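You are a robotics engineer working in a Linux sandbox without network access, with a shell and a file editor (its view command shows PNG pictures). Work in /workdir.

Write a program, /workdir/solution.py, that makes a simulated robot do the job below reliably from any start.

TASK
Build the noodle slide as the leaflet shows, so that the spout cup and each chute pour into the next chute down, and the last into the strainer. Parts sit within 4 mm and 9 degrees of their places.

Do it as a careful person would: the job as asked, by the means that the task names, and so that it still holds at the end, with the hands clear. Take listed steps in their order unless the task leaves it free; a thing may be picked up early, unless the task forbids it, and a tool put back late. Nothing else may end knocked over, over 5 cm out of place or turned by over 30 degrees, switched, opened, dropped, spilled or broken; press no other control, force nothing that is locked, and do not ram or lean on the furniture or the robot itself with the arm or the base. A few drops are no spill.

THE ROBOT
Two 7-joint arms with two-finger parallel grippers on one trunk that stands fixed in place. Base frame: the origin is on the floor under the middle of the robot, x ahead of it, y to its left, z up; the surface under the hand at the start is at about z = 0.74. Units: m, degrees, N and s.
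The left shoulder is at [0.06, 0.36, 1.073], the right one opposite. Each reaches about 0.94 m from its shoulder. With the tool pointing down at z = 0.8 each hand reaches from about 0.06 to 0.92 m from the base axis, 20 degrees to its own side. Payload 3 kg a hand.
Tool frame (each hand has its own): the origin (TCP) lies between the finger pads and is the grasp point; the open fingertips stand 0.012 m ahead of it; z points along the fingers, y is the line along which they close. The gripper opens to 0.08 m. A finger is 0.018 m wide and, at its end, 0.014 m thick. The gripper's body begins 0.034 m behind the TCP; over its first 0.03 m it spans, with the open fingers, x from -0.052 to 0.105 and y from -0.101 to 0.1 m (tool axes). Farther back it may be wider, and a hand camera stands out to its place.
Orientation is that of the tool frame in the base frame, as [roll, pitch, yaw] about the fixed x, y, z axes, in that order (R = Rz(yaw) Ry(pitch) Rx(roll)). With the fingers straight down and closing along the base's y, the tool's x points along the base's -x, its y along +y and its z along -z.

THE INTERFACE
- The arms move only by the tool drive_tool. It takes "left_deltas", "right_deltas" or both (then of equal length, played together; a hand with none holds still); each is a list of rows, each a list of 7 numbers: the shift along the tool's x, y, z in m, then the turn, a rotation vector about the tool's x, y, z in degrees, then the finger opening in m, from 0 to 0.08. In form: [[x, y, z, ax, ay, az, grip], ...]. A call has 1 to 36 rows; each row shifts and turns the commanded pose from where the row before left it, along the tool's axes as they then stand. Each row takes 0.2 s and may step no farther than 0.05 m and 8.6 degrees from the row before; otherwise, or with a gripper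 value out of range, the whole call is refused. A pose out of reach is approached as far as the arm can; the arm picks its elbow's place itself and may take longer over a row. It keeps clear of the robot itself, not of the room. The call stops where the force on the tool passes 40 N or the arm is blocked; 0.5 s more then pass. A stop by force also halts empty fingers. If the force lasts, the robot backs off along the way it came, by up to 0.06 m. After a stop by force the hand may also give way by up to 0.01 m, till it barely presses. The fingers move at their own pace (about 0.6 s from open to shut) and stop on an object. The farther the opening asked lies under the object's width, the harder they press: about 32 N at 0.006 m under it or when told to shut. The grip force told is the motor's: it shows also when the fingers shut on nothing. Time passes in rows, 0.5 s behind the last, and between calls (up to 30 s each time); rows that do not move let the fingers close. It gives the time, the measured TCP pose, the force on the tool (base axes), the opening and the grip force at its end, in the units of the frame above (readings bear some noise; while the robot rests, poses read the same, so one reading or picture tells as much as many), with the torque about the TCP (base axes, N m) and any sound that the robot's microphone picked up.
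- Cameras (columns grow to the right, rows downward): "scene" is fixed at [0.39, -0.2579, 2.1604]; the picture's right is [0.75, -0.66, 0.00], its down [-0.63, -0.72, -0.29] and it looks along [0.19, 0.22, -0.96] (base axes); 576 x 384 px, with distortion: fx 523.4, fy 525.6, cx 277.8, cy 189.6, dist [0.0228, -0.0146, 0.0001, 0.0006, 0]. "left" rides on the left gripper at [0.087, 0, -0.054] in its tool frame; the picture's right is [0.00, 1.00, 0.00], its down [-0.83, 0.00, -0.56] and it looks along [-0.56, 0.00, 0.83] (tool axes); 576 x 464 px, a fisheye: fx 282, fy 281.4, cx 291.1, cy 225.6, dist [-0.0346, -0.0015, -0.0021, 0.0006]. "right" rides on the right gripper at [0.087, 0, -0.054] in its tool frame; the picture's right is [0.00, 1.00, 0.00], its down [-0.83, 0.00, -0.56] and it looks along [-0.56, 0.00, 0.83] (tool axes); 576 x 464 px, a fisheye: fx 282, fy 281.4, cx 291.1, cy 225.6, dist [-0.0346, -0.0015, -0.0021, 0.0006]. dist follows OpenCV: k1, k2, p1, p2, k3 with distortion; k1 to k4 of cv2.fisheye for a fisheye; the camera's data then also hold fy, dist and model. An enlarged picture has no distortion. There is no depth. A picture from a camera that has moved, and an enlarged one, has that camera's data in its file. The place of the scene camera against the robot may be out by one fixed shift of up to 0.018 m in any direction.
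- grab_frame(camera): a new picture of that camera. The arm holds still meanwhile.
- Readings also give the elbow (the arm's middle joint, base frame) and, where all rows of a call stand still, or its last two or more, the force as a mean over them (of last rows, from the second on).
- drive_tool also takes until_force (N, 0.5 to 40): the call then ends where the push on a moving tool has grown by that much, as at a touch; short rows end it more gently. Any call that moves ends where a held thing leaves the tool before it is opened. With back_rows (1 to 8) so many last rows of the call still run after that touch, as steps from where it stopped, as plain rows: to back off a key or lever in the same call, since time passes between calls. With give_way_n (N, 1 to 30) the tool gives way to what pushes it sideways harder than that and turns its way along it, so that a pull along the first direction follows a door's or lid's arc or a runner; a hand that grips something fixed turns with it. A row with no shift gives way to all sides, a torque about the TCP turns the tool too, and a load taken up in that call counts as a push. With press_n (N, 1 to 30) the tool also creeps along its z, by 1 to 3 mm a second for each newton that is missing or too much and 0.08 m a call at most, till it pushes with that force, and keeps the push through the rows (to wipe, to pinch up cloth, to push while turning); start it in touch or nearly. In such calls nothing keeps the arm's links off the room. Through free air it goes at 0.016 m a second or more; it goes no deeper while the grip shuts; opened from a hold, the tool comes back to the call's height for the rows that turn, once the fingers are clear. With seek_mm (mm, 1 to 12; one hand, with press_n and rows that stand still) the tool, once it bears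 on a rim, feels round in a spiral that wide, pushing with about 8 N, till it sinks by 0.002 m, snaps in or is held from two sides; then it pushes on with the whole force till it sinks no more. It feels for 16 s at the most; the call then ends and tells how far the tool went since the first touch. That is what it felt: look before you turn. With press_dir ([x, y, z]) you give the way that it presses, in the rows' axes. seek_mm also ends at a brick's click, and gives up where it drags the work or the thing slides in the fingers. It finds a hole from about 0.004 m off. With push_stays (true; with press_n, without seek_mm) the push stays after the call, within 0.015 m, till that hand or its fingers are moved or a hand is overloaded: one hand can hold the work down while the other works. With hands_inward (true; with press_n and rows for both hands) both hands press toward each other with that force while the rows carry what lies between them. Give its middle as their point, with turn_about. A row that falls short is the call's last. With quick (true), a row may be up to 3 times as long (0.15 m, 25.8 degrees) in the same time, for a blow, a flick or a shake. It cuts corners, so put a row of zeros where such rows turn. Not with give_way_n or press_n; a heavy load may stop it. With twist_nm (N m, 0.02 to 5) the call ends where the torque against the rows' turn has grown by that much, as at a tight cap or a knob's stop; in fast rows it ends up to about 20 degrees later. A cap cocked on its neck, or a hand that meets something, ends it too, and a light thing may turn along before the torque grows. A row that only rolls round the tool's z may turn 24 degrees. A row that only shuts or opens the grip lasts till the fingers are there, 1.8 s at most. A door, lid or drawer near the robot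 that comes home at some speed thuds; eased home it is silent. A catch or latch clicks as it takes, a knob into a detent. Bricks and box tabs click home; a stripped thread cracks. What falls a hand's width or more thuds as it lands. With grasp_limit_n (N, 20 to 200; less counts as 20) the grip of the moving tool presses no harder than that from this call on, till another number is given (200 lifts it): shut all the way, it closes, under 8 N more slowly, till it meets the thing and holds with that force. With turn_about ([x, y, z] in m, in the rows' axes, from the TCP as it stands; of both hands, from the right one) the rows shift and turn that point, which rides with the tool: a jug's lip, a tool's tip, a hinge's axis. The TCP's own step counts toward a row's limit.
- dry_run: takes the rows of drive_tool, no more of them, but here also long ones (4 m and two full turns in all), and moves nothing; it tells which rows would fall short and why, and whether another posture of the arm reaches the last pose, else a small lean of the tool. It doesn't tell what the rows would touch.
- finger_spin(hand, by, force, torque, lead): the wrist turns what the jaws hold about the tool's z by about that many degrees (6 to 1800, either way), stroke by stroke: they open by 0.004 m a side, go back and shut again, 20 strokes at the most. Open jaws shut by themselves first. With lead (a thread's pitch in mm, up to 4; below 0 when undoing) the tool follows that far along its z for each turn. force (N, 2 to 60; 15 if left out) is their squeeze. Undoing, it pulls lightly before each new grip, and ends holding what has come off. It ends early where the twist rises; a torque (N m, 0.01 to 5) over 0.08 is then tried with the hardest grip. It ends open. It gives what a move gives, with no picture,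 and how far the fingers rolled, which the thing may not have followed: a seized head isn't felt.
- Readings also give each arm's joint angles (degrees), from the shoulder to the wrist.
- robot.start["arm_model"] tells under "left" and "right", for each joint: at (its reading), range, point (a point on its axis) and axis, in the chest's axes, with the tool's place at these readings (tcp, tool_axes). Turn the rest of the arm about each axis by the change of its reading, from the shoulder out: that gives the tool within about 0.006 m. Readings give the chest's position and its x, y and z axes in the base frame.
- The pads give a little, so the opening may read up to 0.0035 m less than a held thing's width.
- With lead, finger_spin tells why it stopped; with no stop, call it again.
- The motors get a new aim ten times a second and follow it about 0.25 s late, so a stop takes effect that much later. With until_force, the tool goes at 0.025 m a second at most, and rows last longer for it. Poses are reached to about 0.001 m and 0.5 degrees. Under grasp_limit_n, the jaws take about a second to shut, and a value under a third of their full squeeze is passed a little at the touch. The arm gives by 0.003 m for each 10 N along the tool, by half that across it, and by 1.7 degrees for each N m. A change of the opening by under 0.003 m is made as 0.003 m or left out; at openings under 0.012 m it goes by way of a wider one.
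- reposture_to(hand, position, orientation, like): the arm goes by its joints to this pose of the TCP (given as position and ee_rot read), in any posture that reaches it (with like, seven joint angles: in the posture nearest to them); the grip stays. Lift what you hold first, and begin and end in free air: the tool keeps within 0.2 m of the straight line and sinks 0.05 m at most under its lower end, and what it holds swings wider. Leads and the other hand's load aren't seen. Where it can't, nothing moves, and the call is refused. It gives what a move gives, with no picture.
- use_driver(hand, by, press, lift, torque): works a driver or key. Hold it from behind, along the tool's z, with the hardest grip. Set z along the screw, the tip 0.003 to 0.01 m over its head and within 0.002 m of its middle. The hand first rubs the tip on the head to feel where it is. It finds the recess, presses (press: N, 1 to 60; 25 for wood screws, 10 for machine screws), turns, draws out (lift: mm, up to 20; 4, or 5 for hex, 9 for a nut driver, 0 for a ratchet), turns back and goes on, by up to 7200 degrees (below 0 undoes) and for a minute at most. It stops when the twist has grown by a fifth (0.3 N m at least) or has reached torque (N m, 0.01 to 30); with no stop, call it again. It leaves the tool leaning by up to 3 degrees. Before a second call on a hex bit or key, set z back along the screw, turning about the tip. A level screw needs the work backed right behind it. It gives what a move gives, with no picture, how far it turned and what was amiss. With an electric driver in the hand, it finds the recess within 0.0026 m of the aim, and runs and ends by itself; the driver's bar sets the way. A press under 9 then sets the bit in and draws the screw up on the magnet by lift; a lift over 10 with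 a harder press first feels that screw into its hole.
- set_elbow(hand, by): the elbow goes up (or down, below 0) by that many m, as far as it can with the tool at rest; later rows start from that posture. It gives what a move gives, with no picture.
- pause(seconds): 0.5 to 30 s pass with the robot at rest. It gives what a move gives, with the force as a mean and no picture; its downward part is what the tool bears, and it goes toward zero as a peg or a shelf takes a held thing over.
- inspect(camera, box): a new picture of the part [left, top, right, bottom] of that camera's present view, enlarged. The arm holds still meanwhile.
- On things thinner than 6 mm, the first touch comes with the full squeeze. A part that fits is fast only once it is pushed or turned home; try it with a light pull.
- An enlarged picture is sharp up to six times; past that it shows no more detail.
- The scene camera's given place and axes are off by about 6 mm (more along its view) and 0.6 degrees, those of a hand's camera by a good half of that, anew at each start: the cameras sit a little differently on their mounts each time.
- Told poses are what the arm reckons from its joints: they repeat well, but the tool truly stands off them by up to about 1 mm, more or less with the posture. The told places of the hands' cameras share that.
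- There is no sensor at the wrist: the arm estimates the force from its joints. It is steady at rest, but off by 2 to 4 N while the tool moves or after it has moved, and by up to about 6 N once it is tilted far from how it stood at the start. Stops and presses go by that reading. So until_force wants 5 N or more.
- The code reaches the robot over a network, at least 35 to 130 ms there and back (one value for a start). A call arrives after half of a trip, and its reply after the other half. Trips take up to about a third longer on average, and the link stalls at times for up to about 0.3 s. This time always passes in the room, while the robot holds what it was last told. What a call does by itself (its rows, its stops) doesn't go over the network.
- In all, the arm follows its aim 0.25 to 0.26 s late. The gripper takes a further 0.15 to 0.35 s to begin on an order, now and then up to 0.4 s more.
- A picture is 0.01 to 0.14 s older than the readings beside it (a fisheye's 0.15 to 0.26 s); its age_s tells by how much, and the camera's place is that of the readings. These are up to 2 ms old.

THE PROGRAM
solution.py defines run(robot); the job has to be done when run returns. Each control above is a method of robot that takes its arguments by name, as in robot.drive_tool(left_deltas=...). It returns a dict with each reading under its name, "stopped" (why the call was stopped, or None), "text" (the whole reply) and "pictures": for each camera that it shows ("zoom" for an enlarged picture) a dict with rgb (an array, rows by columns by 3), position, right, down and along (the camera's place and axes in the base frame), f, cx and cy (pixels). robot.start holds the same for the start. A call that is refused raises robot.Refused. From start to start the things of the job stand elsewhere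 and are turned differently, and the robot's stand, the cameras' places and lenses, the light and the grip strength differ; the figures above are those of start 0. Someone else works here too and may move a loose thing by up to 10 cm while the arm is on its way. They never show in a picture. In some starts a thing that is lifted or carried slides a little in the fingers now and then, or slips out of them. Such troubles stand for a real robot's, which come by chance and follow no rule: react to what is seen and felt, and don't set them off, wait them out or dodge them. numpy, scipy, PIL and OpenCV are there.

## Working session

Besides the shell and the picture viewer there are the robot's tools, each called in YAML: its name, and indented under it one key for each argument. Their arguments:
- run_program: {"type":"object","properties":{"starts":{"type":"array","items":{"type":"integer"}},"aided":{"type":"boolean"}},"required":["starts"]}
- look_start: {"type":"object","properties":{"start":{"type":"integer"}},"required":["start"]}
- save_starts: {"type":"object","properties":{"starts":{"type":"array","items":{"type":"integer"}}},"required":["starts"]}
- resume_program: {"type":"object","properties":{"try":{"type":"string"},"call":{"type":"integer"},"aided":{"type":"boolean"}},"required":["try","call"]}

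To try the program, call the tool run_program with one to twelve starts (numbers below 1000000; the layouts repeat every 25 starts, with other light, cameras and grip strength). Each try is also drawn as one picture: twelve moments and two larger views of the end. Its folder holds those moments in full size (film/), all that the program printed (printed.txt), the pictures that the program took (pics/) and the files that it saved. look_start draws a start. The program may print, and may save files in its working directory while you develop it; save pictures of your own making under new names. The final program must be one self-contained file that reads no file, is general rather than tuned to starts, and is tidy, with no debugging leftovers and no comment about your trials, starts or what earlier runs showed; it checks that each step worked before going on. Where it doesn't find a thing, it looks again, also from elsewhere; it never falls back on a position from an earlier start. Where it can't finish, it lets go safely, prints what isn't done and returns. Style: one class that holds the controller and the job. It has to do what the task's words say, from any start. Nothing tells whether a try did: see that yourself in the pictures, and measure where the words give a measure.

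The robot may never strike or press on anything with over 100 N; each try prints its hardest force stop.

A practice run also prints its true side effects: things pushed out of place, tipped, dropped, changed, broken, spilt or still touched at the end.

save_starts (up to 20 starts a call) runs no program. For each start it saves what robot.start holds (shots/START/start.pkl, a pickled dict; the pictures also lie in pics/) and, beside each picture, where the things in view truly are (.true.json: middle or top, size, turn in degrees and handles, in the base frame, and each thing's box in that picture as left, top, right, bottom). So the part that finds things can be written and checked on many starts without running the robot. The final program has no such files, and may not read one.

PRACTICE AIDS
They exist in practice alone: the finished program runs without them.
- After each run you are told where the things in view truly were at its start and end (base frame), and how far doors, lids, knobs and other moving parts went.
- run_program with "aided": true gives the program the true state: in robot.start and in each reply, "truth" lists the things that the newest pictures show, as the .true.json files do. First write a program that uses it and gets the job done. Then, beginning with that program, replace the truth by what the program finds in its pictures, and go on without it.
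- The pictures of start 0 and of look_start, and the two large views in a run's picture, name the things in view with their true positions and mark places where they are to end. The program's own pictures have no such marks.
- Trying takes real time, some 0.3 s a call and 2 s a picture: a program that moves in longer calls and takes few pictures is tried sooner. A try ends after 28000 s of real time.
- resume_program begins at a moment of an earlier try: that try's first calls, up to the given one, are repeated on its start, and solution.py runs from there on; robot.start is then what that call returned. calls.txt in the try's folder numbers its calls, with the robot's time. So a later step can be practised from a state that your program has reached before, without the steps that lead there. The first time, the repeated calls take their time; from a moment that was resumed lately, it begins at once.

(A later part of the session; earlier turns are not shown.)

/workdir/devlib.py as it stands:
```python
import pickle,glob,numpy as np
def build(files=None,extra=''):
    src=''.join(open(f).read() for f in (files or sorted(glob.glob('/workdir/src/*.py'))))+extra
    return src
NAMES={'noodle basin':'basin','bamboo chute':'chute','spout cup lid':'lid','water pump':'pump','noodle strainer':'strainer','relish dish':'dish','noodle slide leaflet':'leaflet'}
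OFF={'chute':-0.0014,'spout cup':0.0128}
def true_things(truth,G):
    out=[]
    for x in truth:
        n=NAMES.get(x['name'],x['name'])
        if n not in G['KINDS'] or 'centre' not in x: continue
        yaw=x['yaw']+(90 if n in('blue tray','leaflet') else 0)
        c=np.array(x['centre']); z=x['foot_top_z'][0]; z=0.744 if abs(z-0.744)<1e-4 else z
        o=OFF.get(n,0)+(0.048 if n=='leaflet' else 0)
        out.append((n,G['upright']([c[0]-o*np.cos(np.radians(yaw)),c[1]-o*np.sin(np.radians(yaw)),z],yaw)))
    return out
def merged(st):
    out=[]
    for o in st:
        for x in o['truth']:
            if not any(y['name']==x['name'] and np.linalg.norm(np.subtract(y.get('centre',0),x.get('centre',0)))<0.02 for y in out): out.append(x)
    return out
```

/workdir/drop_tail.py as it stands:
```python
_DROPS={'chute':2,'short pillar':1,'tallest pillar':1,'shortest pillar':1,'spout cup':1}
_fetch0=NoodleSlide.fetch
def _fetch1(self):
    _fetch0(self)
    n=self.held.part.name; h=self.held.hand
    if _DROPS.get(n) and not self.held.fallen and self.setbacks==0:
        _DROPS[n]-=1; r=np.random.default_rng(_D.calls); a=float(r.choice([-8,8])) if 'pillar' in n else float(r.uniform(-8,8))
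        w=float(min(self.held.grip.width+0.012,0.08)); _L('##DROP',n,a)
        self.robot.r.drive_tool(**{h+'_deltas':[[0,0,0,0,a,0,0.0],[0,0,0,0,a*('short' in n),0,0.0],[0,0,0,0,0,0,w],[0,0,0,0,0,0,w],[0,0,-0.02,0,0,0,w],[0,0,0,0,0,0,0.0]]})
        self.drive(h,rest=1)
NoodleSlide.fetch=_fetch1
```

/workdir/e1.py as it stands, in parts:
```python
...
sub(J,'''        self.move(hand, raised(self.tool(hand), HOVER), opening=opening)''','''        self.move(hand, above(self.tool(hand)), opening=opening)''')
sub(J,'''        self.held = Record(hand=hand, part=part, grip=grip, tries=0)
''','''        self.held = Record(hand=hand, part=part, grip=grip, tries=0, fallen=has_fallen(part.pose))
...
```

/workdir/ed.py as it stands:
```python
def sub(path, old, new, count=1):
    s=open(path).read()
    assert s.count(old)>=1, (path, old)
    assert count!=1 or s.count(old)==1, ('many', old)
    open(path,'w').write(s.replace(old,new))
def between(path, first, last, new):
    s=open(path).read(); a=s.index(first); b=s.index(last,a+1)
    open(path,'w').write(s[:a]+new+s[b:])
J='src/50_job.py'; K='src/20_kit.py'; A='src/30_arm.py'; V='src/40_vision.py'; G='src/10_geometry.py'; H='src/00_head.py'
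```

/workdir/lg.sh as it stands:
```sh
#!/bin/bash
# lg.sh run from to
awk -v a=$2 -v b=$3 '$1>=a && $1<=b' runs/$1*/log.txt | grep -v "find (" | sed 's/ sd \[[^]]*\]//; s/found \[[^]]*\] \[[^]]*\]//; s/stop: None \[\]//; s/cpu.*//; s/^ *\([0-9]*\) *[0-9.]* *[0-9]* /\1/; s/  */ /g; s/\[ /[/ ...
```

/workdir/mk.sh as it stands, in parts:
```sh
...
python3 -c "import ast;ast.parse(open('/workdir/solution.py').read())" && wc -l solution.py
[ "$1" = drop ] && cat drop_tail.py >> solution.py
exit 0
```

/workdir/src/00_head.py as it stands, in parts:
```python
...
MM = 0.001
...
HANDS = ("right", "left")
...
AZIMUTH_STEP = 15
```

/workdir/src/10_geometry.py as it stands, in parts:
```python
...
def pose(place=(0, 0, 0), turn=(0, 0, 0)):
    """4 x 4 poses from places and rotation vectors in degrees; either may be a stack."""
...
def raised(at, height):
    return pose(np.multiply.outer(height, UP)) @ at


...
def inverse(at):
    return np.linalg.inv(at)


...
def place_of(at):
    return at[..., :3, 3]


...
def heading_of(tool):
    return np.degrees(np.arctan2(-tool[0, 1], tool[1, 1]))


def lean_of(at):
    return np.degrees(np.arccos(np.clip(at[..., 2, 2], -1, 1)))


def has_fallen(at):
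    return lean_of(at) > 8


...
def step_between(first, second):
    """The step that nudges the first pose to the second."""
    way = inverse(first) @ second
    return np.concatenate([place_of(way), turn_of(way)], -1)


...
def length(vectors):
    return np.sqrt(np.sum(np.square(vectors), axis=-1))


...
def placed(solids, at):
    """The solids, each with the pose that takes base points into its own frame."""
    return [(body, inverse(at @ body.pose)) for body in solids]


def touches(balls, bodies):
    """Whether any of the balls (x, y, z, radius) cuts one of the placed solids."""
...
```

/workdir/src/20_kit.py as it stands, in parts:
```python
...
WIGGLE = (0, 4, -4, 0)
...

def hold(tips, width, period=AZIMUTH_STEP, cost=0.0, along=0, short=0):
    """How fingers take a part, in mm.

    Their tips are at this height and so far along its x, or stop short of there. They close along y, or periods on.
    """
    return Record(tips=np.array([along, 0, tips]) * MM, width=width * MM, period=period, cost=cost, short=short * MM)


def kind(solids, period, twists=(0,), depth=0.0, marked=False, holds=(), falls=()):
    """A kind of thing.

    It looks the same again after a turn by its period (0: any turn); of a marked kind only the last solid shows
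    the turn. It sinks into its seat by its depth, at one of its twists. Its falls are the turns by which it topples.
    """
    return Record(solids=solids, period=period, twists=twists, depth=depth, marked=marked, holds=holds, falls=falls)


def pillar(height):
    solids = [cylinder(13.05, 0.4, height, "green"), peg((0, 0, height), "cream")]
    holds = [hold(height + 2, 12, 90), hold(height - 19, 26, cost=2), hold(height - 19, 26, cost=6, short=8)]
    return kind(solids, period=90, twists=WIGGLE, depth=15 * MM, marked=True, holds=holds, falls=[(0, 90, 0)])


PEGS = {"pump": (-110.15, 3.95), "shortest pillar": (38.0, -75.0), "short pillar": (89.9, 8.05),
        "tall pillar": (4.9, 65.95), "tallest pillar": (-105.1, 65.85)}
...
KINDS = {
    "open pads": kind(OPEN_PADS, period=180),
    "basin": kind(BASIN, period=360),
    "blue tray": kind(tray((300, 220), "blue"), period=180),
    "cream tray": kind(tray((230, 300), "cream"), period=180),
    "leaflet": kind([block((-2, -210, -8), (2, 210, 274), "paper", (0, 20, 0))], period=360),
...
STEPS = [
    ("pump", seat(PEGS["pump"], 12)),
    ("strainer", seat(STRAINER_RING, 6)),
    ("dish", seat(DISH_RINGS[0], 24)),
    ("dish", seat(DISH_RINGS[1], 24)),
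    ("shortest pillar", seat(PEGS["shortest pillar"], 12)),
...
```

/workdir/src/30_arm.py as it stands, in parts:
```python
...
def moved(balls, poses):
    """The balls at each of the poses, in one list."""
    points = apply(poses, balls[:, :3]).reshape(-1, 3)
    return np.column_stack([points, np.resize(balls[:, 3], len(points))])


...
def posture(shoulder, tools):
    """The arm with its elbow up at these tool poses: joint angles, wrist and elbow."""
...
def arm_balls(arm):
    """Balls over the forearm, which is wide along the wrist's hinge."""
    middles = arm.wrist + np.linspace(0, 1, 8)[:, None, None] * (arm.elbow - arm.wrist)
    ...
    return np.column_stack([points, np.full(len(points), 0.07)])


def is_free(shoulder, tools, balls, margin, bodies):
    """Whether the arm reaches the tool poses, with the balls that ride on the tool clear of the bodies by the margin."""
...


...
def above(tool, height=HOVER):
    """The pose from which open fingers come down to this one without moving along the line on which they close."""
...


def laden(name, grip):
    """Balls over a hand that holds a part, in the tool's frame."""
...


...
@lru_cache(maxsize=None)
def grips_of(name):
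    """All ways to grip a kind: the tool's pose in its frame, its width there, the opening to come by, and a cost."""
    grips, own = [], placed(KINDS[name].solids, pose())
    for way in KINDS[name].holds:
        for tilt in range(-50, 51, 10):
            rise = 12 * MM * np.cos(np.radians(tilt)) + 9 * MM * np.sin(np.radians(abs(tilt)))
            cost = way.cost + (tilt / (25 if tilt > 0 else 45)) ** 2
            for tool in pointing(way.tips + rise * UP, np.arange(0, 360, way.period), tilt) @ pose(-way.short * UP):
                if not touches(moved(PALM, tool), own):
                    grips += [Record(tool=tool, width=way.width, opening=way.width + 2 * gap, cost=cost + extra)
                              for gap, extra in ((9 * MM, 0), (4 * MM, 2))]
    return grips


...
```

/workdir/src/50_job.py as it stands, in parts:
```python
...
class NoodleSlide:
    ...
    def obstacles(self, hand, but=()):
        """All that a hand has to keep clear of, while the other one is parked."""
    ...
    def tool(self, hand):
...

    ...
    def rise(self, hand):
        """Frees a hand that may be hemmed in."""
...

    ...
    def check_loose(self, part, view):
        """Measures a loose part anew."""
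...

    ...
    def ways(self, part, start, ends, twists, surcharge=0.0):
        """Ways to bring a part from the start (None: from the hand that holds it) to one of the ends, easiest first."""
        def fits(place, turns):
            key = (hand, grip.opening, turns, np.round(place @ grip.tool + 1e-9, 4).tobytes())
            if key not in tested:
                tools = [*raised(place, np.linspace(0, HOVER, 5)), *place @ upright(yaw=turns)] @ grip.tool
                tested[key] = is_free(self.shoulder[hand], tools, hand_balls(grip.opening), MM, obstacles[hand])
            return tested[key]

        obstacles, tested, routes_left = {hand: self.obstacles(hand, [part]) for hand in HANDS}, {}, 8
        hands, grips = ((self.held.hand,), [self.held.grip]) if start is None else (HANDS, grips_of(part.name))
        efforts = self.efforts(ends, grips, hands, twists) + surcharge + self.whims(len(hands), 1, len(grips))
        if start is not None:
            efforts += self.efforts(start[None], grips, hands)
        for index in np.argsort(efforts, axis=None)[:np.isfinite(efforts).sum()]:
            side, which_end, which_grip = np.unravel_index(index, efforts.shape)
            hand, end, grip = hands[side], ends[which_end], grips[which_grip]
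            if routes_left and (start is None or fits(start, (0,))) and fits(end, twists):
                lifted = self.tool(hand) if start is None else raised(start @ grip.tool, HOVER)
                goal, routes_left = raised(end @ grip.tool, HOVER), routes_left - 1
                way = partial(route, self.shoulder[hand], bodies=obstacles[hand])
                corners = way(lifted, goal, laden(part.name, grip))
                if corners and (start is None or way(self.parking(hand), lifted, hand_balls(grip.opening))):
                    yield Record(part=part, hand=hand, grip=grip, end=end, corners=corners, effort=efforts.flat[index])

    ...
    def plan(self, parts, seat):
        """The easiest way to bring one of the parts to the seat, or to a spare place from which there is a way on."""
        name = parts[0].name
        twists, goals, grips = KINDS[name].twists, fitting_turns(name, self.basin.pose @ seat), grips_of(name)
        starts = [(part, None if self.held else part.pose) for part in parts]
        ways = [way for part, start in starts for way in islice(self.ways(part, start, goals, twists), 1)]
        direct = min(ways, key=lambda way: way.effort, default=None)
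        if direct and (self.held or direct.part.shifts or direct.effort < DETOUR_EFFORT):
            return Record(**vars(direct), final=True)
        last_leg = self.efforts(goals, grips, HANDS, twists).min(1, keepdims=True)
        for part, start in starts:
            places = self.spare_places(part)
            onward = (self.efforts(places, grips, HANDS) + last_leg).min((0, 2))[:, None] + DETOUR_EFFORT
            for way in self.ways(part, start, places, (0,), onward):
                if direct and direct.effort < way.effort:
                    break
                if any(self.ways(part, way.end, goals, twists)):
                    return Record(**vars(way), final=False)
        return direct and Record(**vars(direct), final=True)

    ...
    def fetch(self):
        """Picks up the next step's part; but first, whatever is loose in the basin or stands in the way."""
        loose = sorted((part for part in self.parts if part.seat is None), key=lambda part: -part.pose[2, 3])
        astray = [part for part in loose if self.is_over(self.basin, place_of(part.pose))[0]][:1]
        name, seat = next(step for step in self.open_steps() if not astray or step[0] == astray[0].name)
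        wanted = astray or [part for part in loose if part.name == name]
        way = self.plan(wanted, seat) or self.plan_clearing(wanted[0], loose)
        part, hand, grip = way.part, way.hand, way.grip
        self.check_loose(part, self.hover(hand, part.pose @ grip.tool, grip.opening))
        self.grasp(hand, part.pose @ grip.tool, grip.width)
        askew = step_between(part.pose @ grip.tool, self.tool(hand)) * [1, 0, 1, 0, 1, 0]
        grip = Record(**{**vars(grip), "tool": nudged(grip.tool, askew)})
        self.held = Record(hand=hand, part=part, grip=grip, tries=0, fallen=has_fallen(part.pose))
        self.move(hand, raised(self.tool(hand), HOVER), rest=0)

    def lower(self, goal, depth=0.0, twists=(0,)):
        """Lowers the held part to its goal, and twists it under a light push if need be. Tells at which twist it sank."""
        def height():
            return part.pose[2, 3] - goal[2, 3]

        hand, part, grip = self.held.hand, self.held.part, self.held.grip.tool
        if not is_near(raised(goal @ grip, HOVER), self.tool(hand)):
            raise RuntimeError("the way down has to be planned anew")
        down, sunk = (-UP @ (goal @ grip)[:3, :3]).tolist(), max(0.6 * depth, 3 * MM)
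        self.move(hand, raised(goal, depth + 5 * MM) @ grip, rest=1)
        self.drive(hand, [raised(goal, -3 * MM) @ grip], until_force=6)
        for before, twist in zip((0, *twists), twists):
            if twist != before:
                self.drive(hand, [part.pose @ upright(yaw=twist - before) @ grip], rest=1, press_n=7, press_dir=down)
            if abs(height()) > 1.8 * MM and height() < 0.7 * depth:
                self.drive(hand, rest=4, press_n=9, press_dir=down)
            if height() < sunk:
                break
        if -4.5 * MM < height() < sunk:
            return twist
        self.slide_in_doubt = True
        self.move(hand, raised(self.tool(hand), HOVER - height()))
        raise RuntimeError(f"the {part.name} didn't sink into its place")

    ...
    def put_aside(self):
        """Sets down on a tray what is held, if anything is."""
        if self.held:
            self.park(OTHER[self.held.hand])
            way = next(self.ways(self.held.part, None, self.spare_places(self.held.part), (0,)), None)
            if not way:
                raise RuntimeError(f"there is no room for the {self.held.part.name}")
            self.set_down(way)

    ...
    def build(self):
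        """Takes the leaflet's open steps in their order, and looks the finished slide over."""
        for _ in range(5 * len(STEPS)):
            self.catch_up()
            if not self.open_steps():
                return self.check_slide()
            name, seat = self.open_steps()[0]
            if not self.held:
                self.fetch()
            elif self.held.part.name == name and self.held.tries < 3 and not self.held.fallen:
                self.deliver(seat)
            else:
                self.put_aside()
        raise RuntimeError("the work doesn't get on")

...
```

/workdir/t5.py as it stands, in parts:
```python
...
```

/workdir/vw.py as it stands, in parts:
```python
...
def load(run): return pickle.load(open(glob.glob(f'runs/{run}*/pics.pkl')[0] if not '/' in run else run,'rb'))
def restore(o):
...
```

run_program:
  starts: [22,110,105,13]
  aided: true

```text
start 22: the program ran to its end; ended at 776 s after 338 calls; force stops 1, the hardest at 40 N; side effects: none; picture: runs/025_start22/film.png
truly, at the start (base frame, m): noodle basin middle [0.757, -0.119, 0.756], turned -91.0 degrees; shortest pillar middle [0.732, 0.322, 0.769], turned 1.0 degrees; short pillar middle [0.676, 0.321, 0.793], turned 1.0 degrees; tall pillar middle [0.62, 0.32, 0.818], turned 1.0 degrees; tallest pillar middle [0.564, 0.318, 0.836], turned 1.0 degrees; bamboo chute middle [0.652, 0.099, 0.77], turned 1.0 degrees; bamboo chute middle [0.65, 0.175, 0.77], turned 1.0 degrees; bamboo chute middle [0.67, 0.24, 0.77], turned -179.0 degrees; spout cup middle [0.817, -0.349, 0.775], turned -41.0 degrees; spout cup lid middle [0.698, -0.443, 0.756], turned -93.0 degrees; water pump middle [0.819, -0.453, 0.771], turned 19.0 degrees; noodle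 strainer middle [0.71, -0.372, 0.764], turned 176.0 degrees; relish dish middle [0.619, -0.32, 0.757], turned 121.0 degrees; relish dish middle [0.582, -0.485, 0.757], turned -76.0 degrees; blue tray middle [0.712, -0.417, 0.747], turned -94.0 degrees; cream tray middle [0.651, 0.205, 0.747], turned 1.0 degrees
truly, at the end (base frame, m): noodle basin middle [0.633, -0.119, 0.756], turned -91.0 degrees; short pillar middle [0.698, 0.313, 0.757], turned 83.0 degrees; tall pillar middle [0.661, 0.109, 0.818], turned -134.0 degrees; tallest pillar middle [0.59, 0.097, 0.836], turned -110.0 degrees; bamboo chute middle [0.557, -0.157, 0.813], turned 90.0 degrees; bamboo chute middle [0.65, 0.175, 0.77], turned 1.0 degrees; bamboo chute middle [0.67, 0.24, 0.77], turned -179.0 degrees; spout cup middle [0.817, -0.349, 0.775], turned -41.0 degrees; spout cup lid middle [0.698, -0.443, 0.756], turned -93.0 degrees; water pump middle [0.639, -0.009, 0.78], turned -2.0 degrees; noodle strainer middle [0.571, -0.059, 0.766], turned -25.0 degrees; relish dish middle [0.629, -0.144, 0.777], turned 29.0 degrees; relish dish middle [0.646, -0.08, 0.777], turned -118.0 degrees; blue tray middle [0.712, -0.417, 0.747], turned -94.0 degrees; cream tray middle [0.651, 0.205, 0.747], turned 1.0 degrees; yellow t-shirt middle [0.886, -0.658, 0.772], its own corners (two of the hem, then the upper outer ends) [[0.879, -0.579, 0.741], [0.888, -0.651, 0.741], [0.786, -0.707, 0.741], [0.961, -0.603, 0.741]], the middle of its top edge [0.861, -0.742, 0.745], 20% lying open
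Trouble: the shortest pillar slipped out of the fingers.
Trouble: the chute slipped out of the fingers.
Trouble: the short pillar slipped out of the fingers.
Trouble: the tallest pillar didn't sink into its place.
Trouble: the left hand was stopped: stopped in row 2 (left hand): the force on the tool passed its limit at 40 N (the readings are from after the stop); the commanded pose is now the measured one.
Trouble: the tallest pillar didn't sink into its place.
Trouble: the tallest pillar slipped out of the fingers.
Trouble: there is no way to bring the short pillar to its seat.
Not done: short pillar, chute, tall pillar, chute, tallest pillar, spout cup, lid
VERDICT ['short pillar 525mm -6/90', 'chute 110mm -89/0', 'tall pillar 237mm -43/0']

start 110: the program ran to its end; ended at 408 s after 180 calls; force stops 0; side effects: none; picture: runs/025_start110/film.png
truly, at the start (base frame, m): noodle basin middle [0.796, -0.132, 0.756], turned 178.0 degrees; shortest pillar middle [0.789, 0.33, 0.769], turned 1.0 degrees; short pillar middle [0.733, 0.329, 0.793], turned 1.0 degrees; tall pillar middle [0.677, 0.328, 0.818], turned 1.0 degrees; tallest pillar middle [0.621, 0.328, 0.836], turned 1.0 degrees; bamboo chute middle [0.706, 0.108, 0.77], turned 1.0 degrees; bamboo chute middle [0.705, 0.184, 0.77], turned 1.0 degrees; bamboo chute middle [0.704, 0.26, 0.77], turned 1.0 degrees; spout cup middle [0.85, -0.424, 0.775], turned 142.0 degrees; spout cup lid middle [0.728, -0.463, 0.756], turned 164.0 degrees; water pump middle [0.934, -0.513, 0.768], turned -4.0 degrees; noodle strainer middle [0.729, -0.368, 0.764], turned -101.0 degrees; relish dish middle [0.618, -0.395, 0.757], turned -170.0 degrees; relish dish middle [0.657, -0.476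, 0.757], turned 76.0 degrees; blue tray middle [0.748, -0.412, 0.747], turned -106.0 degrees; cream tray middle [0.706, 0.214, 0.747], turned 1.0 degrees
truly, at the end (base frame, m): noodle basin middle [0.716, -0.092, 0.756], turned 178.0 degrees; shortest pillar middle [0.681, -0.016, 0.777], turned -92.0 degrees; short pillar middle [0.705, 0.329, 0.793], turned 0.0 degrees; tall pillar middle [0.677, 0.328, 0.818], turned 1.0 degrees; tallest pillar middle [0.621, 0.328, 0.836], turned 1.0 degrees; bamboo chute middle [0.68, -0.016, 0.813], turned -2.0 degrees; bamboo chute middle [0.705, 0.184, 0.77], turned 1.0 degrees; bamboo chute middle [0.704, 0.26, 0.77], turned 1.0 degrees; spout cup middle [0.85, -0.424, 0.775], turned 142.0 degrees; spout cup lid middle [0.728, -0.463, 0.756], turned 164.0 degrees; water pump middle [0.826, -0.101, 0.78], turned 88.0 degrees; noodle strainer middle [0.776, -0.032, 0.766], turned -152.0 degrees; relish dish middle [0.689, -0.088, 0.777], turned 175.0 degrees; relish dish middle [0.753, -0.105, 0.777], turned -47.0 degrees; cream tray middle [0.706, 0.214, 0.747], turned 1.0 degrees; blue tray middle [0.748, -0.412, 0.747], turned -106.0 degrees
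Trouble: the shortest pillar slipped out of the fingers.
Trouble: the chute slipped out of the fingers.
Trouble: the short pillar slipped out of the fingers.
Trouble: there is no room for the short pillar.
Trouble: there is no room for the short pillar.
Not done: short pillar, chute, tall pillar, chute, tallest pillar, spout cup, lid
VERDICT ['short pillar 433mm 2/0', 'chute 110mm -90/0', 'tall pillar 487mm 3/0']

start 105: the program ran to its end; ended at 456 s after 200 calls; force stops 0; side effects: none; picture: runs/025_start105/film.png
truly, at the start (base frame, m): noodle basin middle [0.737, -0.113, 0.756], turned -94.0 degrees; shortest pillar middle [0.741, 0.33, 0.769], turned 0.0 degrees; short pillar middle [0.685, 0.33, 0.793], turned 0.0 degrees; tall pillar middle [0.629, 0.33, 0.818], turned 0.0 degrees; tallest pillar middle [0.573, 0.33, 0.836], turned 0.0 degrees; bamboo chute middle [0.656, 0.109, 0.77], turned 0.0 degrees; bamboo chute middle [0.656, 0.185, 0.77], turned 0.0 degrees; bamboo chute middle [0.689, 0.273, 0.77], turned 5.0 degrees; spout cup middle [0.833, -0.367, 0.775], turned -33.0 degrees; spout cup lid middle [0.69, -0.475, 0.756], turned 180.0 degrees; water pump middle [0.774, -0.486, 0.771], turned -156.0 degrees; noodle strainer middle [0.72, -0.395, 0.764], turned -90.0 degrees; relish dish middle [0.633, -0.399, 0.757], turned -15.0 degrees; relish dish middle [0.595, -0.465, 0.757], turned 180.0 degrees; cream tray middle [0.657, 0.215, 0.747], turned 0.0 degrees; blue tray middle [0.695, -0.42, 0.747], turned -90.0 degrees
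truly, at the end (base frame, m): noodle basin middle [0.649, -0.113, 0.756], turned -94.0 degrees; shortest pillar middle [0.571, -0.146, 0.777], turned -93.0 degrees; short pillar middle [0.691, 0.327, 0.757], turned -89.0 degrees; tall pillar middle [0.722, 0.257, 0.818], turned 11.0 degrees; tallest pillar middle [0.573, 0.33, 0.836], turned 0.0 degrees; bamboo chute middle [0.64, 0.107, 0.774], turned -2.0 degrees; bamboo chute middle [0.571, -0.147, 0.813], turned 86.0 degrees; bamboo chute middle [0.59, 0.193, 0.77], turned -168.0 degrees; spout cup middle [0.833, -0.367, 0.775], turned -33.0 degrees; spout cup lid middle [0.69, -0.475, 0.756], turned 180.0 degrees; water pump middle [0.661, -0.003, 0.78], turned -6.0 degrees; noodle strainer middle [0.589, -0.051, 0.766], turned 176.0 degrees; relish dish middle [0.643, -0.139, 0.777], turned -77.0 degrees; relish dish middle [0.664, -0.076, 0.777], turned 89.0 degrees; cream tray middle [0.657, 0.215, 0.747], turned 0.0 degrees; blue tray middle [0.695, -0.42, 0.747], turned -90.0 degrees
Trouble: the shortest pillar slipped out of the fingers.
Trouble: the chute slipped out of the fingers.
Trouble: the short pillar slipped out of the fingers.
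Trouble: the way down has to be planned anew.
Trouble: there is no way to bring the short pillar to its seat.
Not done: short pillar, chute, tall pillar, chute, tallest pillar, spout cup, lid
VERDICT ['short pillar 532mm 5/90', 'chute 110mm -90/0', 'tall pillar 380mm 15/0']

start 13: the program ran to its end; ended at 463 s after 203 calls; force stops 0; side effects: none; picture: runs/025_start13/film.png
truly, at the start (base frame, m): noodle basin middle [0.743, -0.119, 0.756], turned -93.0 degrees; shortest pillar middle [0.722, 0.326, 0.769], turned 0.0 degrees; short pillar middle [0.666, 0.327, 0.793], turned 0.0 degrees; tall pillar middle [0.61, 0.327, 0.818], turned 0.0 degrees; tallest pillar middle [0.554, 0.327, 0.836], turned 0.0 degrees; bamboo chute middle [0.594, 0.121, 0.771], turned -178.0 degrees; bamboo chute middle [0.636, 0.182, 0.77], turned 0.0 degrees; bamboo chute middle [0.636, 0.258, 0.77], turned 0.0 degrees; spout cup middle [0.81, -0.367, 0.775], turned -165.0 degrees; spout cup lid middle [0.662, -0.49, 0.756], turned -69.0 degrees; water pump middle [0.887, -0.514, 0.768], turned -61.0 degrees; noodle strainer middle [0.69, -0.375, 0.764], turned 180.0 degrees; relish dish middle [0.586, -0.397, 0.757], turned 73.0 degrees; relish dish middle [0.609, -0.331, 0.757], turned -2.0 degrees; cream tray middle [0.637, 0.212, 0.747], turned 0.0 degrees; blue tray middle [0.695, -0.42, 0.747], turned -90.0 degrees
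truly, at the end (base frame, m): noodle basin middle [0.624, -0.121, 0.756], turned -93.0 degrees; shortest pillar middle [0.547, -0.154, 0.777], turned -93.0 degrees; short pillar middle [0.687, 0.33, 0.757], turned -89.0 degrees; tall pillar middle [0.712, 0.17, 0.818], turned -70.0 degrees; tallest pillar middle [0.571, 0.303, 0.836], turned -39.0 degrees; bamboo chute middle [0.609, 0.123, 0.774], turned 179.0 degrees; bamboo chute middle [0.547, -0.156, 0.813], turned 87.0 degrees; bamboo chute middle [0.578, 0.219, 0.77], turned -17.0 degrees; spout cup middle [0.81, -0.367, 0.775], turned -165.0 degrees; spout cup lid middle [0.662, -0.49, 0.756], turned -69.0 degrees; water pump middle [0.635, -0.011, 0.78], turned 87.0 degrees; noodle strainer middle [0.563, -0.059, 0.766], turned -178.0 degrees; relish dish middle [0.619, -0.146, 0.777], turned 52.0 degrees; relish dish middle [0.639, -0.084, 0.777], turned -52.0 degrees; blue tray middle [0.695, -0.42, 0.747], turned -90.0 degrees; cream tray middle [0.637, 0.212, 0.747], turned 0.0 degrees
Trouble: the shortest pillar slipped out of the fingers.
Trouble: the chute slipped out of the fingers.
Trouble: the short pillar slipped out of the fingers.
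Trouble: the chute isn't where it was.
Trouble: there is no way to bring the short pillar to its seat.
Not done: short pillar, chute, tall pillar, chute, tallest pillar, spout cup, lid
VERDICT ['short pillar 545mm 4/90', 'chute 110mm -90/0', 'tall pillar 300mm 23/0']
```

```bash
cd /workdir && cat r1.txt; for s in 22 110; do echo == $s; ./lg.sh 025_start$s 0 900 170 | awk '/DROP short p/{f=1} f' | grep -v PIC | head -42; grep -h "find (" runs/025_start$s/log.txt | tail -n +18 | cut -c1-150; done
```

```text
0 right shift [-0.14  0.  ] turn 0 t2: t6
1 right shift [-0.13  0.  ] turn 0 t2: t7
2 right shift [-0.14  0.  ] turn 0 t1: t6
3 right shift [-0.09  0.04] turn 30 t2: chute:l10/3.4 t7
4 left shift [-0.1  0. ] turn 0 t1: t6
5 left shift [-0.09  0.  ] turn 0 t1: chute*:l0/5.0 t7
6 left shift [-0.09 -0.04] turn -90 t4: pump:r-50/10.7 spout cup:r-50/4.9 t12
7 right shift [-0.11  0.  ] turn 0 t0: spout cup*:r-30/5.5 t7
8 left shift [-0.13  0.  ] turn 0 t0: t5
9 right shift [-0.11  0.  ] turn 0 t1: t5
10 left shift [-0.08  0.04] turn 0 t1: CLEAR spout cup pump*:r-20/0.2 pump*:r40/17.3@-5 tallest p*:l0/5.2 t16
11 left shift [-0.1  0. ] turn 0 t1: pump*:r-40/8.4 chute*:l-10/5.5 spout cup*:r30/8.5 t13
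12 right shift [-0.12 -0.04] turn 0 t2: spout cup*:r0/5.0 t11
13 left shift [-0.12  0.  ] turn 0 t1: chute:l-10/3.0@45 chute:l0/3.6@-30 t11
14 right shift [-0.15  0.  ] turn 0 t1: chute:l0/4.2@-30 t6
15 left shift [-0.11 -0.04] turn 0 t3: chute:l0/3.0@45 chute:l0/2.9@-30 t7
16 left shift [-0.12 -0.02] turn 0 t2: t7
17 right shift [-0.13 -0.02] turn 0 t2: chute:r-40/6.2N@-45 t12
18 left shift [-0.09 -0.04] turn -60 t4: spout cup:r-50/6.7 t11
19 left shift [-0.09  0.02] turn 0 t2: t28
20 left shift [-0.1  0. ] turn 0 t2: chute:r-10/2.9@30 spout cup:r30/3.4 t15
21 right shift [-0.12 -0.02] turn 0 t2: chute:l0/3.0N@15 spout cup*:r-30/7.8 t23
22 left shift [-0.13  0.  ] turn 0 t1: chute:r-10/3.0@-45 t8
23 left shift [-0.09  0.02] turn 0 t3: tallest p*:l-10/5.0 t20
24 right shift [-0.15  0.  ] turn 0 t0: t6
== 22
146 ##DROP short pillar 8.0
147 !!MOVED short pillar [24. -8. -86.] to [0.7, 0.313, 0.757] yaw 1.0 83.0 tilt 90 foot 0.742 [('right', [0.6789, -0.5667, 1.1212]), ('left', [0.6876, 0.3215, 0.9123])]
152 fit2 short pillar like 0.11 share 1.00 step [-0.3 -0.4 0.1 0. 0. -0.1] err [2.8 17.3 1.9] yaw 17.9 lean 0.0/90
152 fit2 short pillar like 0.11 share 1.00 step [-0.4 0. -0. -0. 0. 0.1] err [3. 17.3 1.4] yaw 8.8 lean 0.0/90
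152 fit2 short pillar like 0.10 share 1.00 step [-0.2 -0.2 -0.2 -0. 0. 0.] err [3.8 3.2 1.] yaw 6.1 lean 0.0/90
152 fit2 short pillar like 0.47 share 1.00 step [1. -0.2 -0.2 0.1 -0.5 -0.1] err [0.4 -0.8 14.1] yaw -15.1 lean 88.5/90
152 fit2 short pillar like 0.47 share 1.00 step [0.3 -0.4 -0.7 -0.1 -0.2 -1.8] err [0.4 -0.8 14.3] yaw -4.2 lean 89.0/90
152 fit2 short pillar like 0.37 share 1.00 step [0.1 0.7 -0.7 1.6 -0.8 -0.2] err [-15.6 0.7 14.2] yaw -0.7 lean 90.1/90
152 fit2 short pillar like 0.17 share 0.99 step [-3. 20.1 1.8 -4.6 -9.5 0.7] err [-37.5 32. 76.] yaw 9.5 lean 7.6/90
152 look_for short pillar 
152 plan None 
152 plan_clearing tall pillar 
154 fit1 tall pillar like 0.45 share 0.59 step [-0.2 0.2 -0.1 -0. -0. -0.8] err [0.2 -0.2 0.9] yaw 3.9 lean 0.1/0
154 exam tall pillar like 0.49 share 0.60 step [-0.1 0.1 -0.1 -0. -0. -3.4] err [0.2 -0.2 0.9] yaw 1.3 lean 0.1/0
155 drive left 3 {'uf': 7} [619.9 319.5 891.6] F [0.2 1.8 -0.3] w 0.03 
157 fetch w 11.2 err [0.2 -0.1 1.] yaw 0.4 lean 0.1/0 
159 fit1 tall pillar like 0.30 share 0.64 step [-0.1 0.3 -0.1 0. 0. 0.] err [0.3 -0.3 0.8] yaw 0.8 lean 0.1/0
161 drive left 1 {'uf': 6} [661.6 110.1 891.9] F [0.3 1.8 0.7] w 0.0112 stop: force [] 
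161 lower twist 0 gap 1.9 err [0.1 -0.3 -0.8] yaw 0.0 lean 0.1/0 
162 put_aside 
162 plan None 
162 plan_clearing tallest pillar 
164 fit1 tallest pillar like 0.53 share 1.00 step [-0.3 -0. -0. 0. 0. 0.1] err [0.2 0. 0.6] yaw -0.6 lean 0.0/0
164 exam tallest pillar like 0.53 share 1.00 step [-0.3 -0. -0.1 0. 0. 1.] err [0.2 0. 0.6] yaw 0.3 lean 0.0/0
165 drive left 3 {'uf': 7} [564.2 318. 929.2] F [0.2 2.3 1.] w 0.0302 
167 fetch w 11.1 err [-0.1 0.1 4.] yaw 0.2 lean 0.0/0 
169 fit1 tallest pillar like 0.42 share 0.71 step [-0.5 0.5 -0.1 0.1 0.1 0.] err [-0.6 -0.4 4.3] yaw -0.2 lean 0.2/0
171 drive left 1 {'uf': 6} [585.8 309.6 932.7] F [-0.3 -0.2 0.4] w 0.0111 stop: force [] 
172 lower RAISES ("the tallest pillar didn't sink into its place")
172 put_aside RAISES ("the tallest pillar didn't sink into its place")
179 fit3 basin like 0.33 share 0.66 step [-0.3 0.1 0.3 0. 0. 0.1] err [1.3 -0.3 0.3] yaw -0.1 lean 0.0/0
179 fit3 chute like 0.54 share 1.00 step [0.7 1.2 -0.2 1. -0.1 0.6] err [0.8 0.4 -0.2] yaw -0.5 lean 1.0/0
179 fit3 dish like 0.61 share 1.00 step [-0.6 0.6 -0.6 -0.1 0.7 0.] err [1.1 -0.8 -0.6] yaw 0.0 lean 0.7/0
179 fit3 dish like 0.56 share 1.00 step [-0.7 -0.5 1.2 0.1 -0.3 -0.] err [0.2 -0.4 1.2] yaw 0.0 lean 0.3/0
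179 fit3 pump like 0.40 share 1.00 step [-0.1 0.4 0.3 0.3 -0.3 -0.] err [1.2 0.1 0.3] yaw -19.1 lean 0.4/0
179 fit3 strainer like 0.48 share 0.96 step [-0.4 -0.8 0.5 -0.2 -0.5 -0.1] err [1.1 -0.4 0.5] yaw 0.0 lean 0.6/0
179 check_slide 
182 fit1 tallest pillar like 0.42 share 0.72 step [0.4 2.2 0.2 0.8 -0.1 0.] err [-0.2 0.2 4.8] yaw -0.1 lean 0.8/1
183 drive left 2 {} [585.3 309.8 933.] F [1. 1.7 -0.8] w 0.0111 stop: stopped in row 2 (left hand): the force on the tool passed its limit at 40 N (the readings are from 
184 drive left 2 {'uf': 8} [584.6 309.7 982.7] F [0.2 0.1 -1.4] w 0.0111 
184 lower RAISES ('the left hand was stopped: stopped in row 2 (left hand): the force on the tool passed its limit at 40 N (the readings are from after the stop); the com
184 put_aside RAISES ('the left hand was stopped: stopped in row 2 (left hand): the force on the tool passed its limit at 40 N (the readings are from after the stop); the
 106  219.5   608   find ('shortest pillar', ([0.712, 0.323, 0.745], 'err [ 0.2 -0.   1.3] yaw -2.9 lean 0.0/0')) cpu 1.3
 129  268.2   738   find ('chute', ([0.656, 0.099, 0.744], 'err [-0.4 -1.  -0.2] yaw 0.6 lean 0.0/0')) cpu 1.9
 152  318.3   854   find ('short pillar', ([0.651, 0.318, 0.756], 'err [ 0.4 -0.8 14.3] yaw -4.2 lean 89.0/90')) cpu 1.1
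 322  720.6  2004   find ('tallest pillar', ([0.621, 0.331, 0.745], 'err [ 1.  -0.1  0.8] yaw 2.6 lean 0.0/0')) cpu 1.3
== 110
161 ##DROP short pillar 8.0
162 !!SLID short pillar [-10.7 -0.8 74.] tilt 0 z 0.744
167 fit2 short pillar like 0.52 share 1.00 step [0.1 -0. -0.6 0. 0. 0.] err [-0.5 0.8 0.4] yaw -0.0 lean 0.0/0
167 fit2 short pillar like 0.52 share 1.00 step [0.2 -0.1 1. 0. 0. 0.1] err [-0.4 0.8 -0.1] yaw 0.7 lean 0.0/0
167 fit2 short pillar like 0.52 share 1.00 step [0.2 -0.2 -0.6 0. 0. 0.5] err [-0.3 0.7 0.3] yaw -7.4 lean 0.0/0
167 fit2 short pillar like 0.21 share 0.71 step [-0.3 1.2 1. 0.4 0.5 0.] err [-20.7 -24.3 21.5] yaw -10.8 lean 97.6/0
167 fit2 short pillar like 0.17 share 0.94 step [0. -0.9 -0.9 -0.7 -0.1 0.5] err [0.7 -1.5 24.2] yaw -26.6 lean 103.6/0
167 fit2 short pillar like 0.12 share 0.77 step [-10.1 -0.1 1. 4. 8.2 0.3] err [-3.6 -13. 35.9] yaw -39.1 lean 113.1/0
167 fit2 short pillar like 0.11 share 0.92 step [-8.1 -5.2 -20.2 -7.9 -7.9 -1.1] err [3.4 2.8 55.2] yaw -0.1 lean 10.9/0
167 look_for short pillar 
167 plan short pillar left final=True effort 2.4 tilt 30 open 30/12 along 0 
170 fit1 short pillar like 0.57 share 1.00 step [-0. 0.1 0. 0.1 -0. -0.7] err [-0.5 0.8 0.1] yaw 0.8 lean 0.1/0
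170 exam short pillar like 0.58 share 1.00 step [0.1 0.2 0. 0.2 -0.1 -2.2] err [-0.4 0.9 0.1] yaw -0.6 lean 0.2/0
171 drive left 3 {'uf': 7} [705.3 329.6 844.6] F [-0.4 -0.5 0.9] w 0.03 
173 fetch w 11.4 err [-0.5 0.6 0.5] yaw -0.5 lean 0.3/0 
173 plan None 
173 put_aside RAISES ('there is no room for the short pillar')
173 deliver RAISES ('there is no room for the short pillar')
173 plan None 
173 put_aside RAISES ('there is no room for the short pillar')
173 deliver RAISES ('there is no room for the short pillar')
173 plan None 
173 put_aside RAISES ('there is no room for the short pillar')
173 deliver RAISES ('there is no room for the short pillar')
173 put_aside RAISES ('there is no room for the short pillar')
173 put_aside RAISES ('there is no room for the short pillar')
173 put_aside RAISES ('there is no room for the short pillar')
173 put_aside RAISES ('there is no room for the short pillar')
173 put_aside RAISES ('there is no room for the short pillar')
173 put_aside RAISES ('there is no room for the short pillar')
173 put_aside RAISES ('there is no room for the short pillar')
173 put_aside RAISES ('there is no room for the short pillar')
173 put_aside RAISES ('there is no room for the short pillar')
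173 put_aside RAISES ('there is no room for the short pillar')
173 put_aside RAISES ('there is no room for the short pillar')
173 put_aside RAISES ('there is no room for the short pillar')
173 put_aside RAISES ('there is no room for the short pillar')
173 put_aside RAISES ('there is no room for the short pillar')
173 put_aside RAISES ('there is no room for the short pillar')
173 put_aside RAISES ('there is no room for the short pillar')
174 drive left 2 {'uf': 6} [704.7 329.5 844.5] F [0.3 0.6 1.3] w 0.0114 stop: force [] 
176 withdraw 
 122  254.7   708   find ('shortest pillar', ([0.804, 0.331, 0.743], 'err [ 0.5  1.1 -0.8] yaw 2.1 lean 0.0/0')) cpu 1.3
 145  299.6   820   find ('chute', ([0.709, 0.108, 0.743], 'err [-0.2  0.8 -1.2] yaw -0.4 lean 0.0/0')) cpu 2.2
 167  345.1   917   find ('short pillar', ([0.705, 0.33, 0.744], 'err [-0.5  0.8  0.1] yaw 1.5 lean 0.1/0')) cpu 1.3
```

```bash
cd /workdir && cat > e2.py <<'E'
from ed import *
between(K,'def hold(','def kind(','''def hold(tips, width, period=AZIMUTH_STEP, cost=0.0, along=0, short=0, tilts=range(-50, 51, 10)):
    """How fingers take a part, in mm and degrees.

    Their tips are at this height and so far along its x, or stop short of there. They close along y, or periods on.
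    """
    return Record(tips=np.array([along, 0, tips]) * MM, width=width * MM, period=period, cost=cost, short=short * MM,
                  tilts=tilts)


''')
sub(K,'holds=(), falls=()):','holds=(), falls=(), fallen_holds=()):')
between(K,'''    It looks the same again''','def pillar(','''    It looks the same again after a turn by its period (0: any turn); of a marked kind only the last solid shows
    the turn. It sinks into its seat by its depth, at one of its twists. It topples by one of its falls.
    """
    return Record(solids=solids, period=period, twists=twists, depth=depth, marked=marked, holds=holds, falls=falls,
                  fallen_holds=fallen_holds or holds)


''')
between(K,'''    holds = [hold(height + 2''','PEGS = {','''    across = (*range(-90, -39, 10), *range(40, 91, 10))
    return kind(solids, period=90, twists=WIGGLE, depth=15 * MM, marked=True, falls=[(0, 90, 0)],
                holds=[hold(height + 2, 12, 90), hold(height - 19, 26, cost=2)],
                fallen_holds=[hold(share * height - 14, 26, short=7, tilts=across) for share in (0.6, 0.9)])


''')
sub(A,'def grips_of(name):','def grips_of(name, fallen=False):')
sub(A,'''    for way in KINDS[name].holds:
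        for tilt in range(-50, 51, 10):''','''    for way in KINDS[name].fallen_holds if fallen else KINDS[name].holds:
        for tilt in way.tilts:''')
sub(J,'''        hands, grips = ((self.held.hand,), [self.held.grip]) if start is None else (HANDS, grips_of(part.name))
''','''        hands = (self.held.hand,) if start is None else HANDS
        grips = [self.held.grip] if start is None else grips_of(part.name, has_fallen(start))
''')
sub(J,'''        ways = [way for part, start in starts for way in islice(self.ways(part, start, goals, twists), 1)]
''','''        ways = [way for part, start in starts if not has_fallen(part.pose)
                for way in islice(self.ways(part, start, goals, twists), 1)]
''')
sub(J,', tries=0, fallen=has_fallen(part.pose))',', tries=0)')
sub(J,' and not self.held.fallen:',':')
sub(J,'def lower(self, goal, depth=0.0, twists=(0,)):','def lower(self, goal, depth=12 * MM, twists=(0,)):')
sub(J,'raised(goal, depth + 5 * MM)','raised(goal, depth + 10 * MM)')
sub(J,'''            if not way:
                raise RuntimeError(f"there is no room''','''            if not way:
                self.rise(self.held.hand)
                raise RuntimeError(f"there is no room''')
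sub('drop_tail.py',' and not self.held.fallen and self.setbacks==0',' and self.setbacks==0')
E
python3 e2.py && cat > t29.py <<'E'
from t5 import *
from t5 import _D,_true,_err
from tplan import settool
P=load('025_start110'); j,v=restore(P[-1]); j.setbacks=0
part=[p for p in j.parts if p.name=='short pillar'][0]; j.check_loose(part,v)
g=min(grips_of(part.name),key=lambda g:length(step_between(above(part.pose@g.tool),v.tool)*[300,300,300,1,1,1]))
print(step_between(above(part.pose@g.tool),v.tool)*[1e3,1e3,1e3,1,1,1],heading_of(v.tool),lean_of(v.tool))
j.held=Record(hand='left',part=part,grip=g,tries=0); part.pose=v.tool@inverse(g.tool)
B=laden(part.name,g)
for h in (0,0.005,0.01,0.02,0.04,0.08,0.12):
    t=raised(v.tool,h); arm=posture(j.shoulder['left'],t[None])
    print(h,arm.joints,[th.name for th in j.things if th is not part and th.pose is not None and touches(np.vstack([moved(B+[0,0,0,MM],t[None]),arm_balls(arm)]),placed(KINDS[th.name].solids,th.pose))], is_free(j.shoulder['left'],t[None],B,MM,j.obstacles('left')))
print(j.plan([part],STEPS[6][1]) is not None)
for run in ('22','105','13'):
    P=load('025_start'+run)
    for o in P:
        st=pickle.loads(o['state'])
        if any(t.name=='short pillar' and t.pose is not None and has_fallen(t.pose) for t in st['things']): break
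    j,v=restore(o); j.setbacks=0; j.held=None; part=[p for p in j.parts if p.name=='short pillar'][0]; t0=time.time()
    w=j.plan([part],STEPS[6][1]); print(run,place_of(part.pose),part.pose[:3,2],w and (w.hand,w.effort,(180-lean_of(w.grip.tool))*np.sign(-w.grip.tool[2,0]),w.grip.tool[2,3],place_of(w.end)),time.time()-t0)
E
python3 t29.py
```

```text
[-0.79 -0.09  0.77 -1.39  0.09 -1.67] -178.50030214774077 150.09939296208955
0 [[   2.07   48.57    0.     68.67    1.93   92.6  -176.9 ]] ['tall pillar'] False
0.005 [[   2.07   48.23    0.     68.51    1.93   93.1  -176.89]] ['tall pillar'] False
0.01 [[   2.07   47.91    0.     68.33    1.93   93.6  -176.87]] ['tall pillar'] False
0.02 [[   2.06   47.28    0.     67.93    1.93   94.63 -176.84]] ['tall pillar'] False
0.04 [[   2.06   46.16    0.     66.9     1.94   96.78 -176.77]] ['tall pillar'] False
0.08 [[   2.04   44.48    0.     63.91    1.95  101.45 -176.63]] ['tall pillar'] False
0.12 [[   2.02   43.71    0.     59.38    1.99  106.75 -176.47]] [] True
False
22 [0.65 0.32 0.76] [ 0.99 -0.12  0.02] ('left', np.float64(12.621495446745195), np.float64(-89.99999999999999), np.float64(0.07060000000000001), array([0.59, 0.11, 0.74])) 2.1656618118286133
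105 [0.74 0.33 0.76] [-1.   -0.01  0.  ] None 3.0147273540496826
13 [0.64 0.33 0.76] [1.   0.02 0.  ] None 1.836745262145996
```

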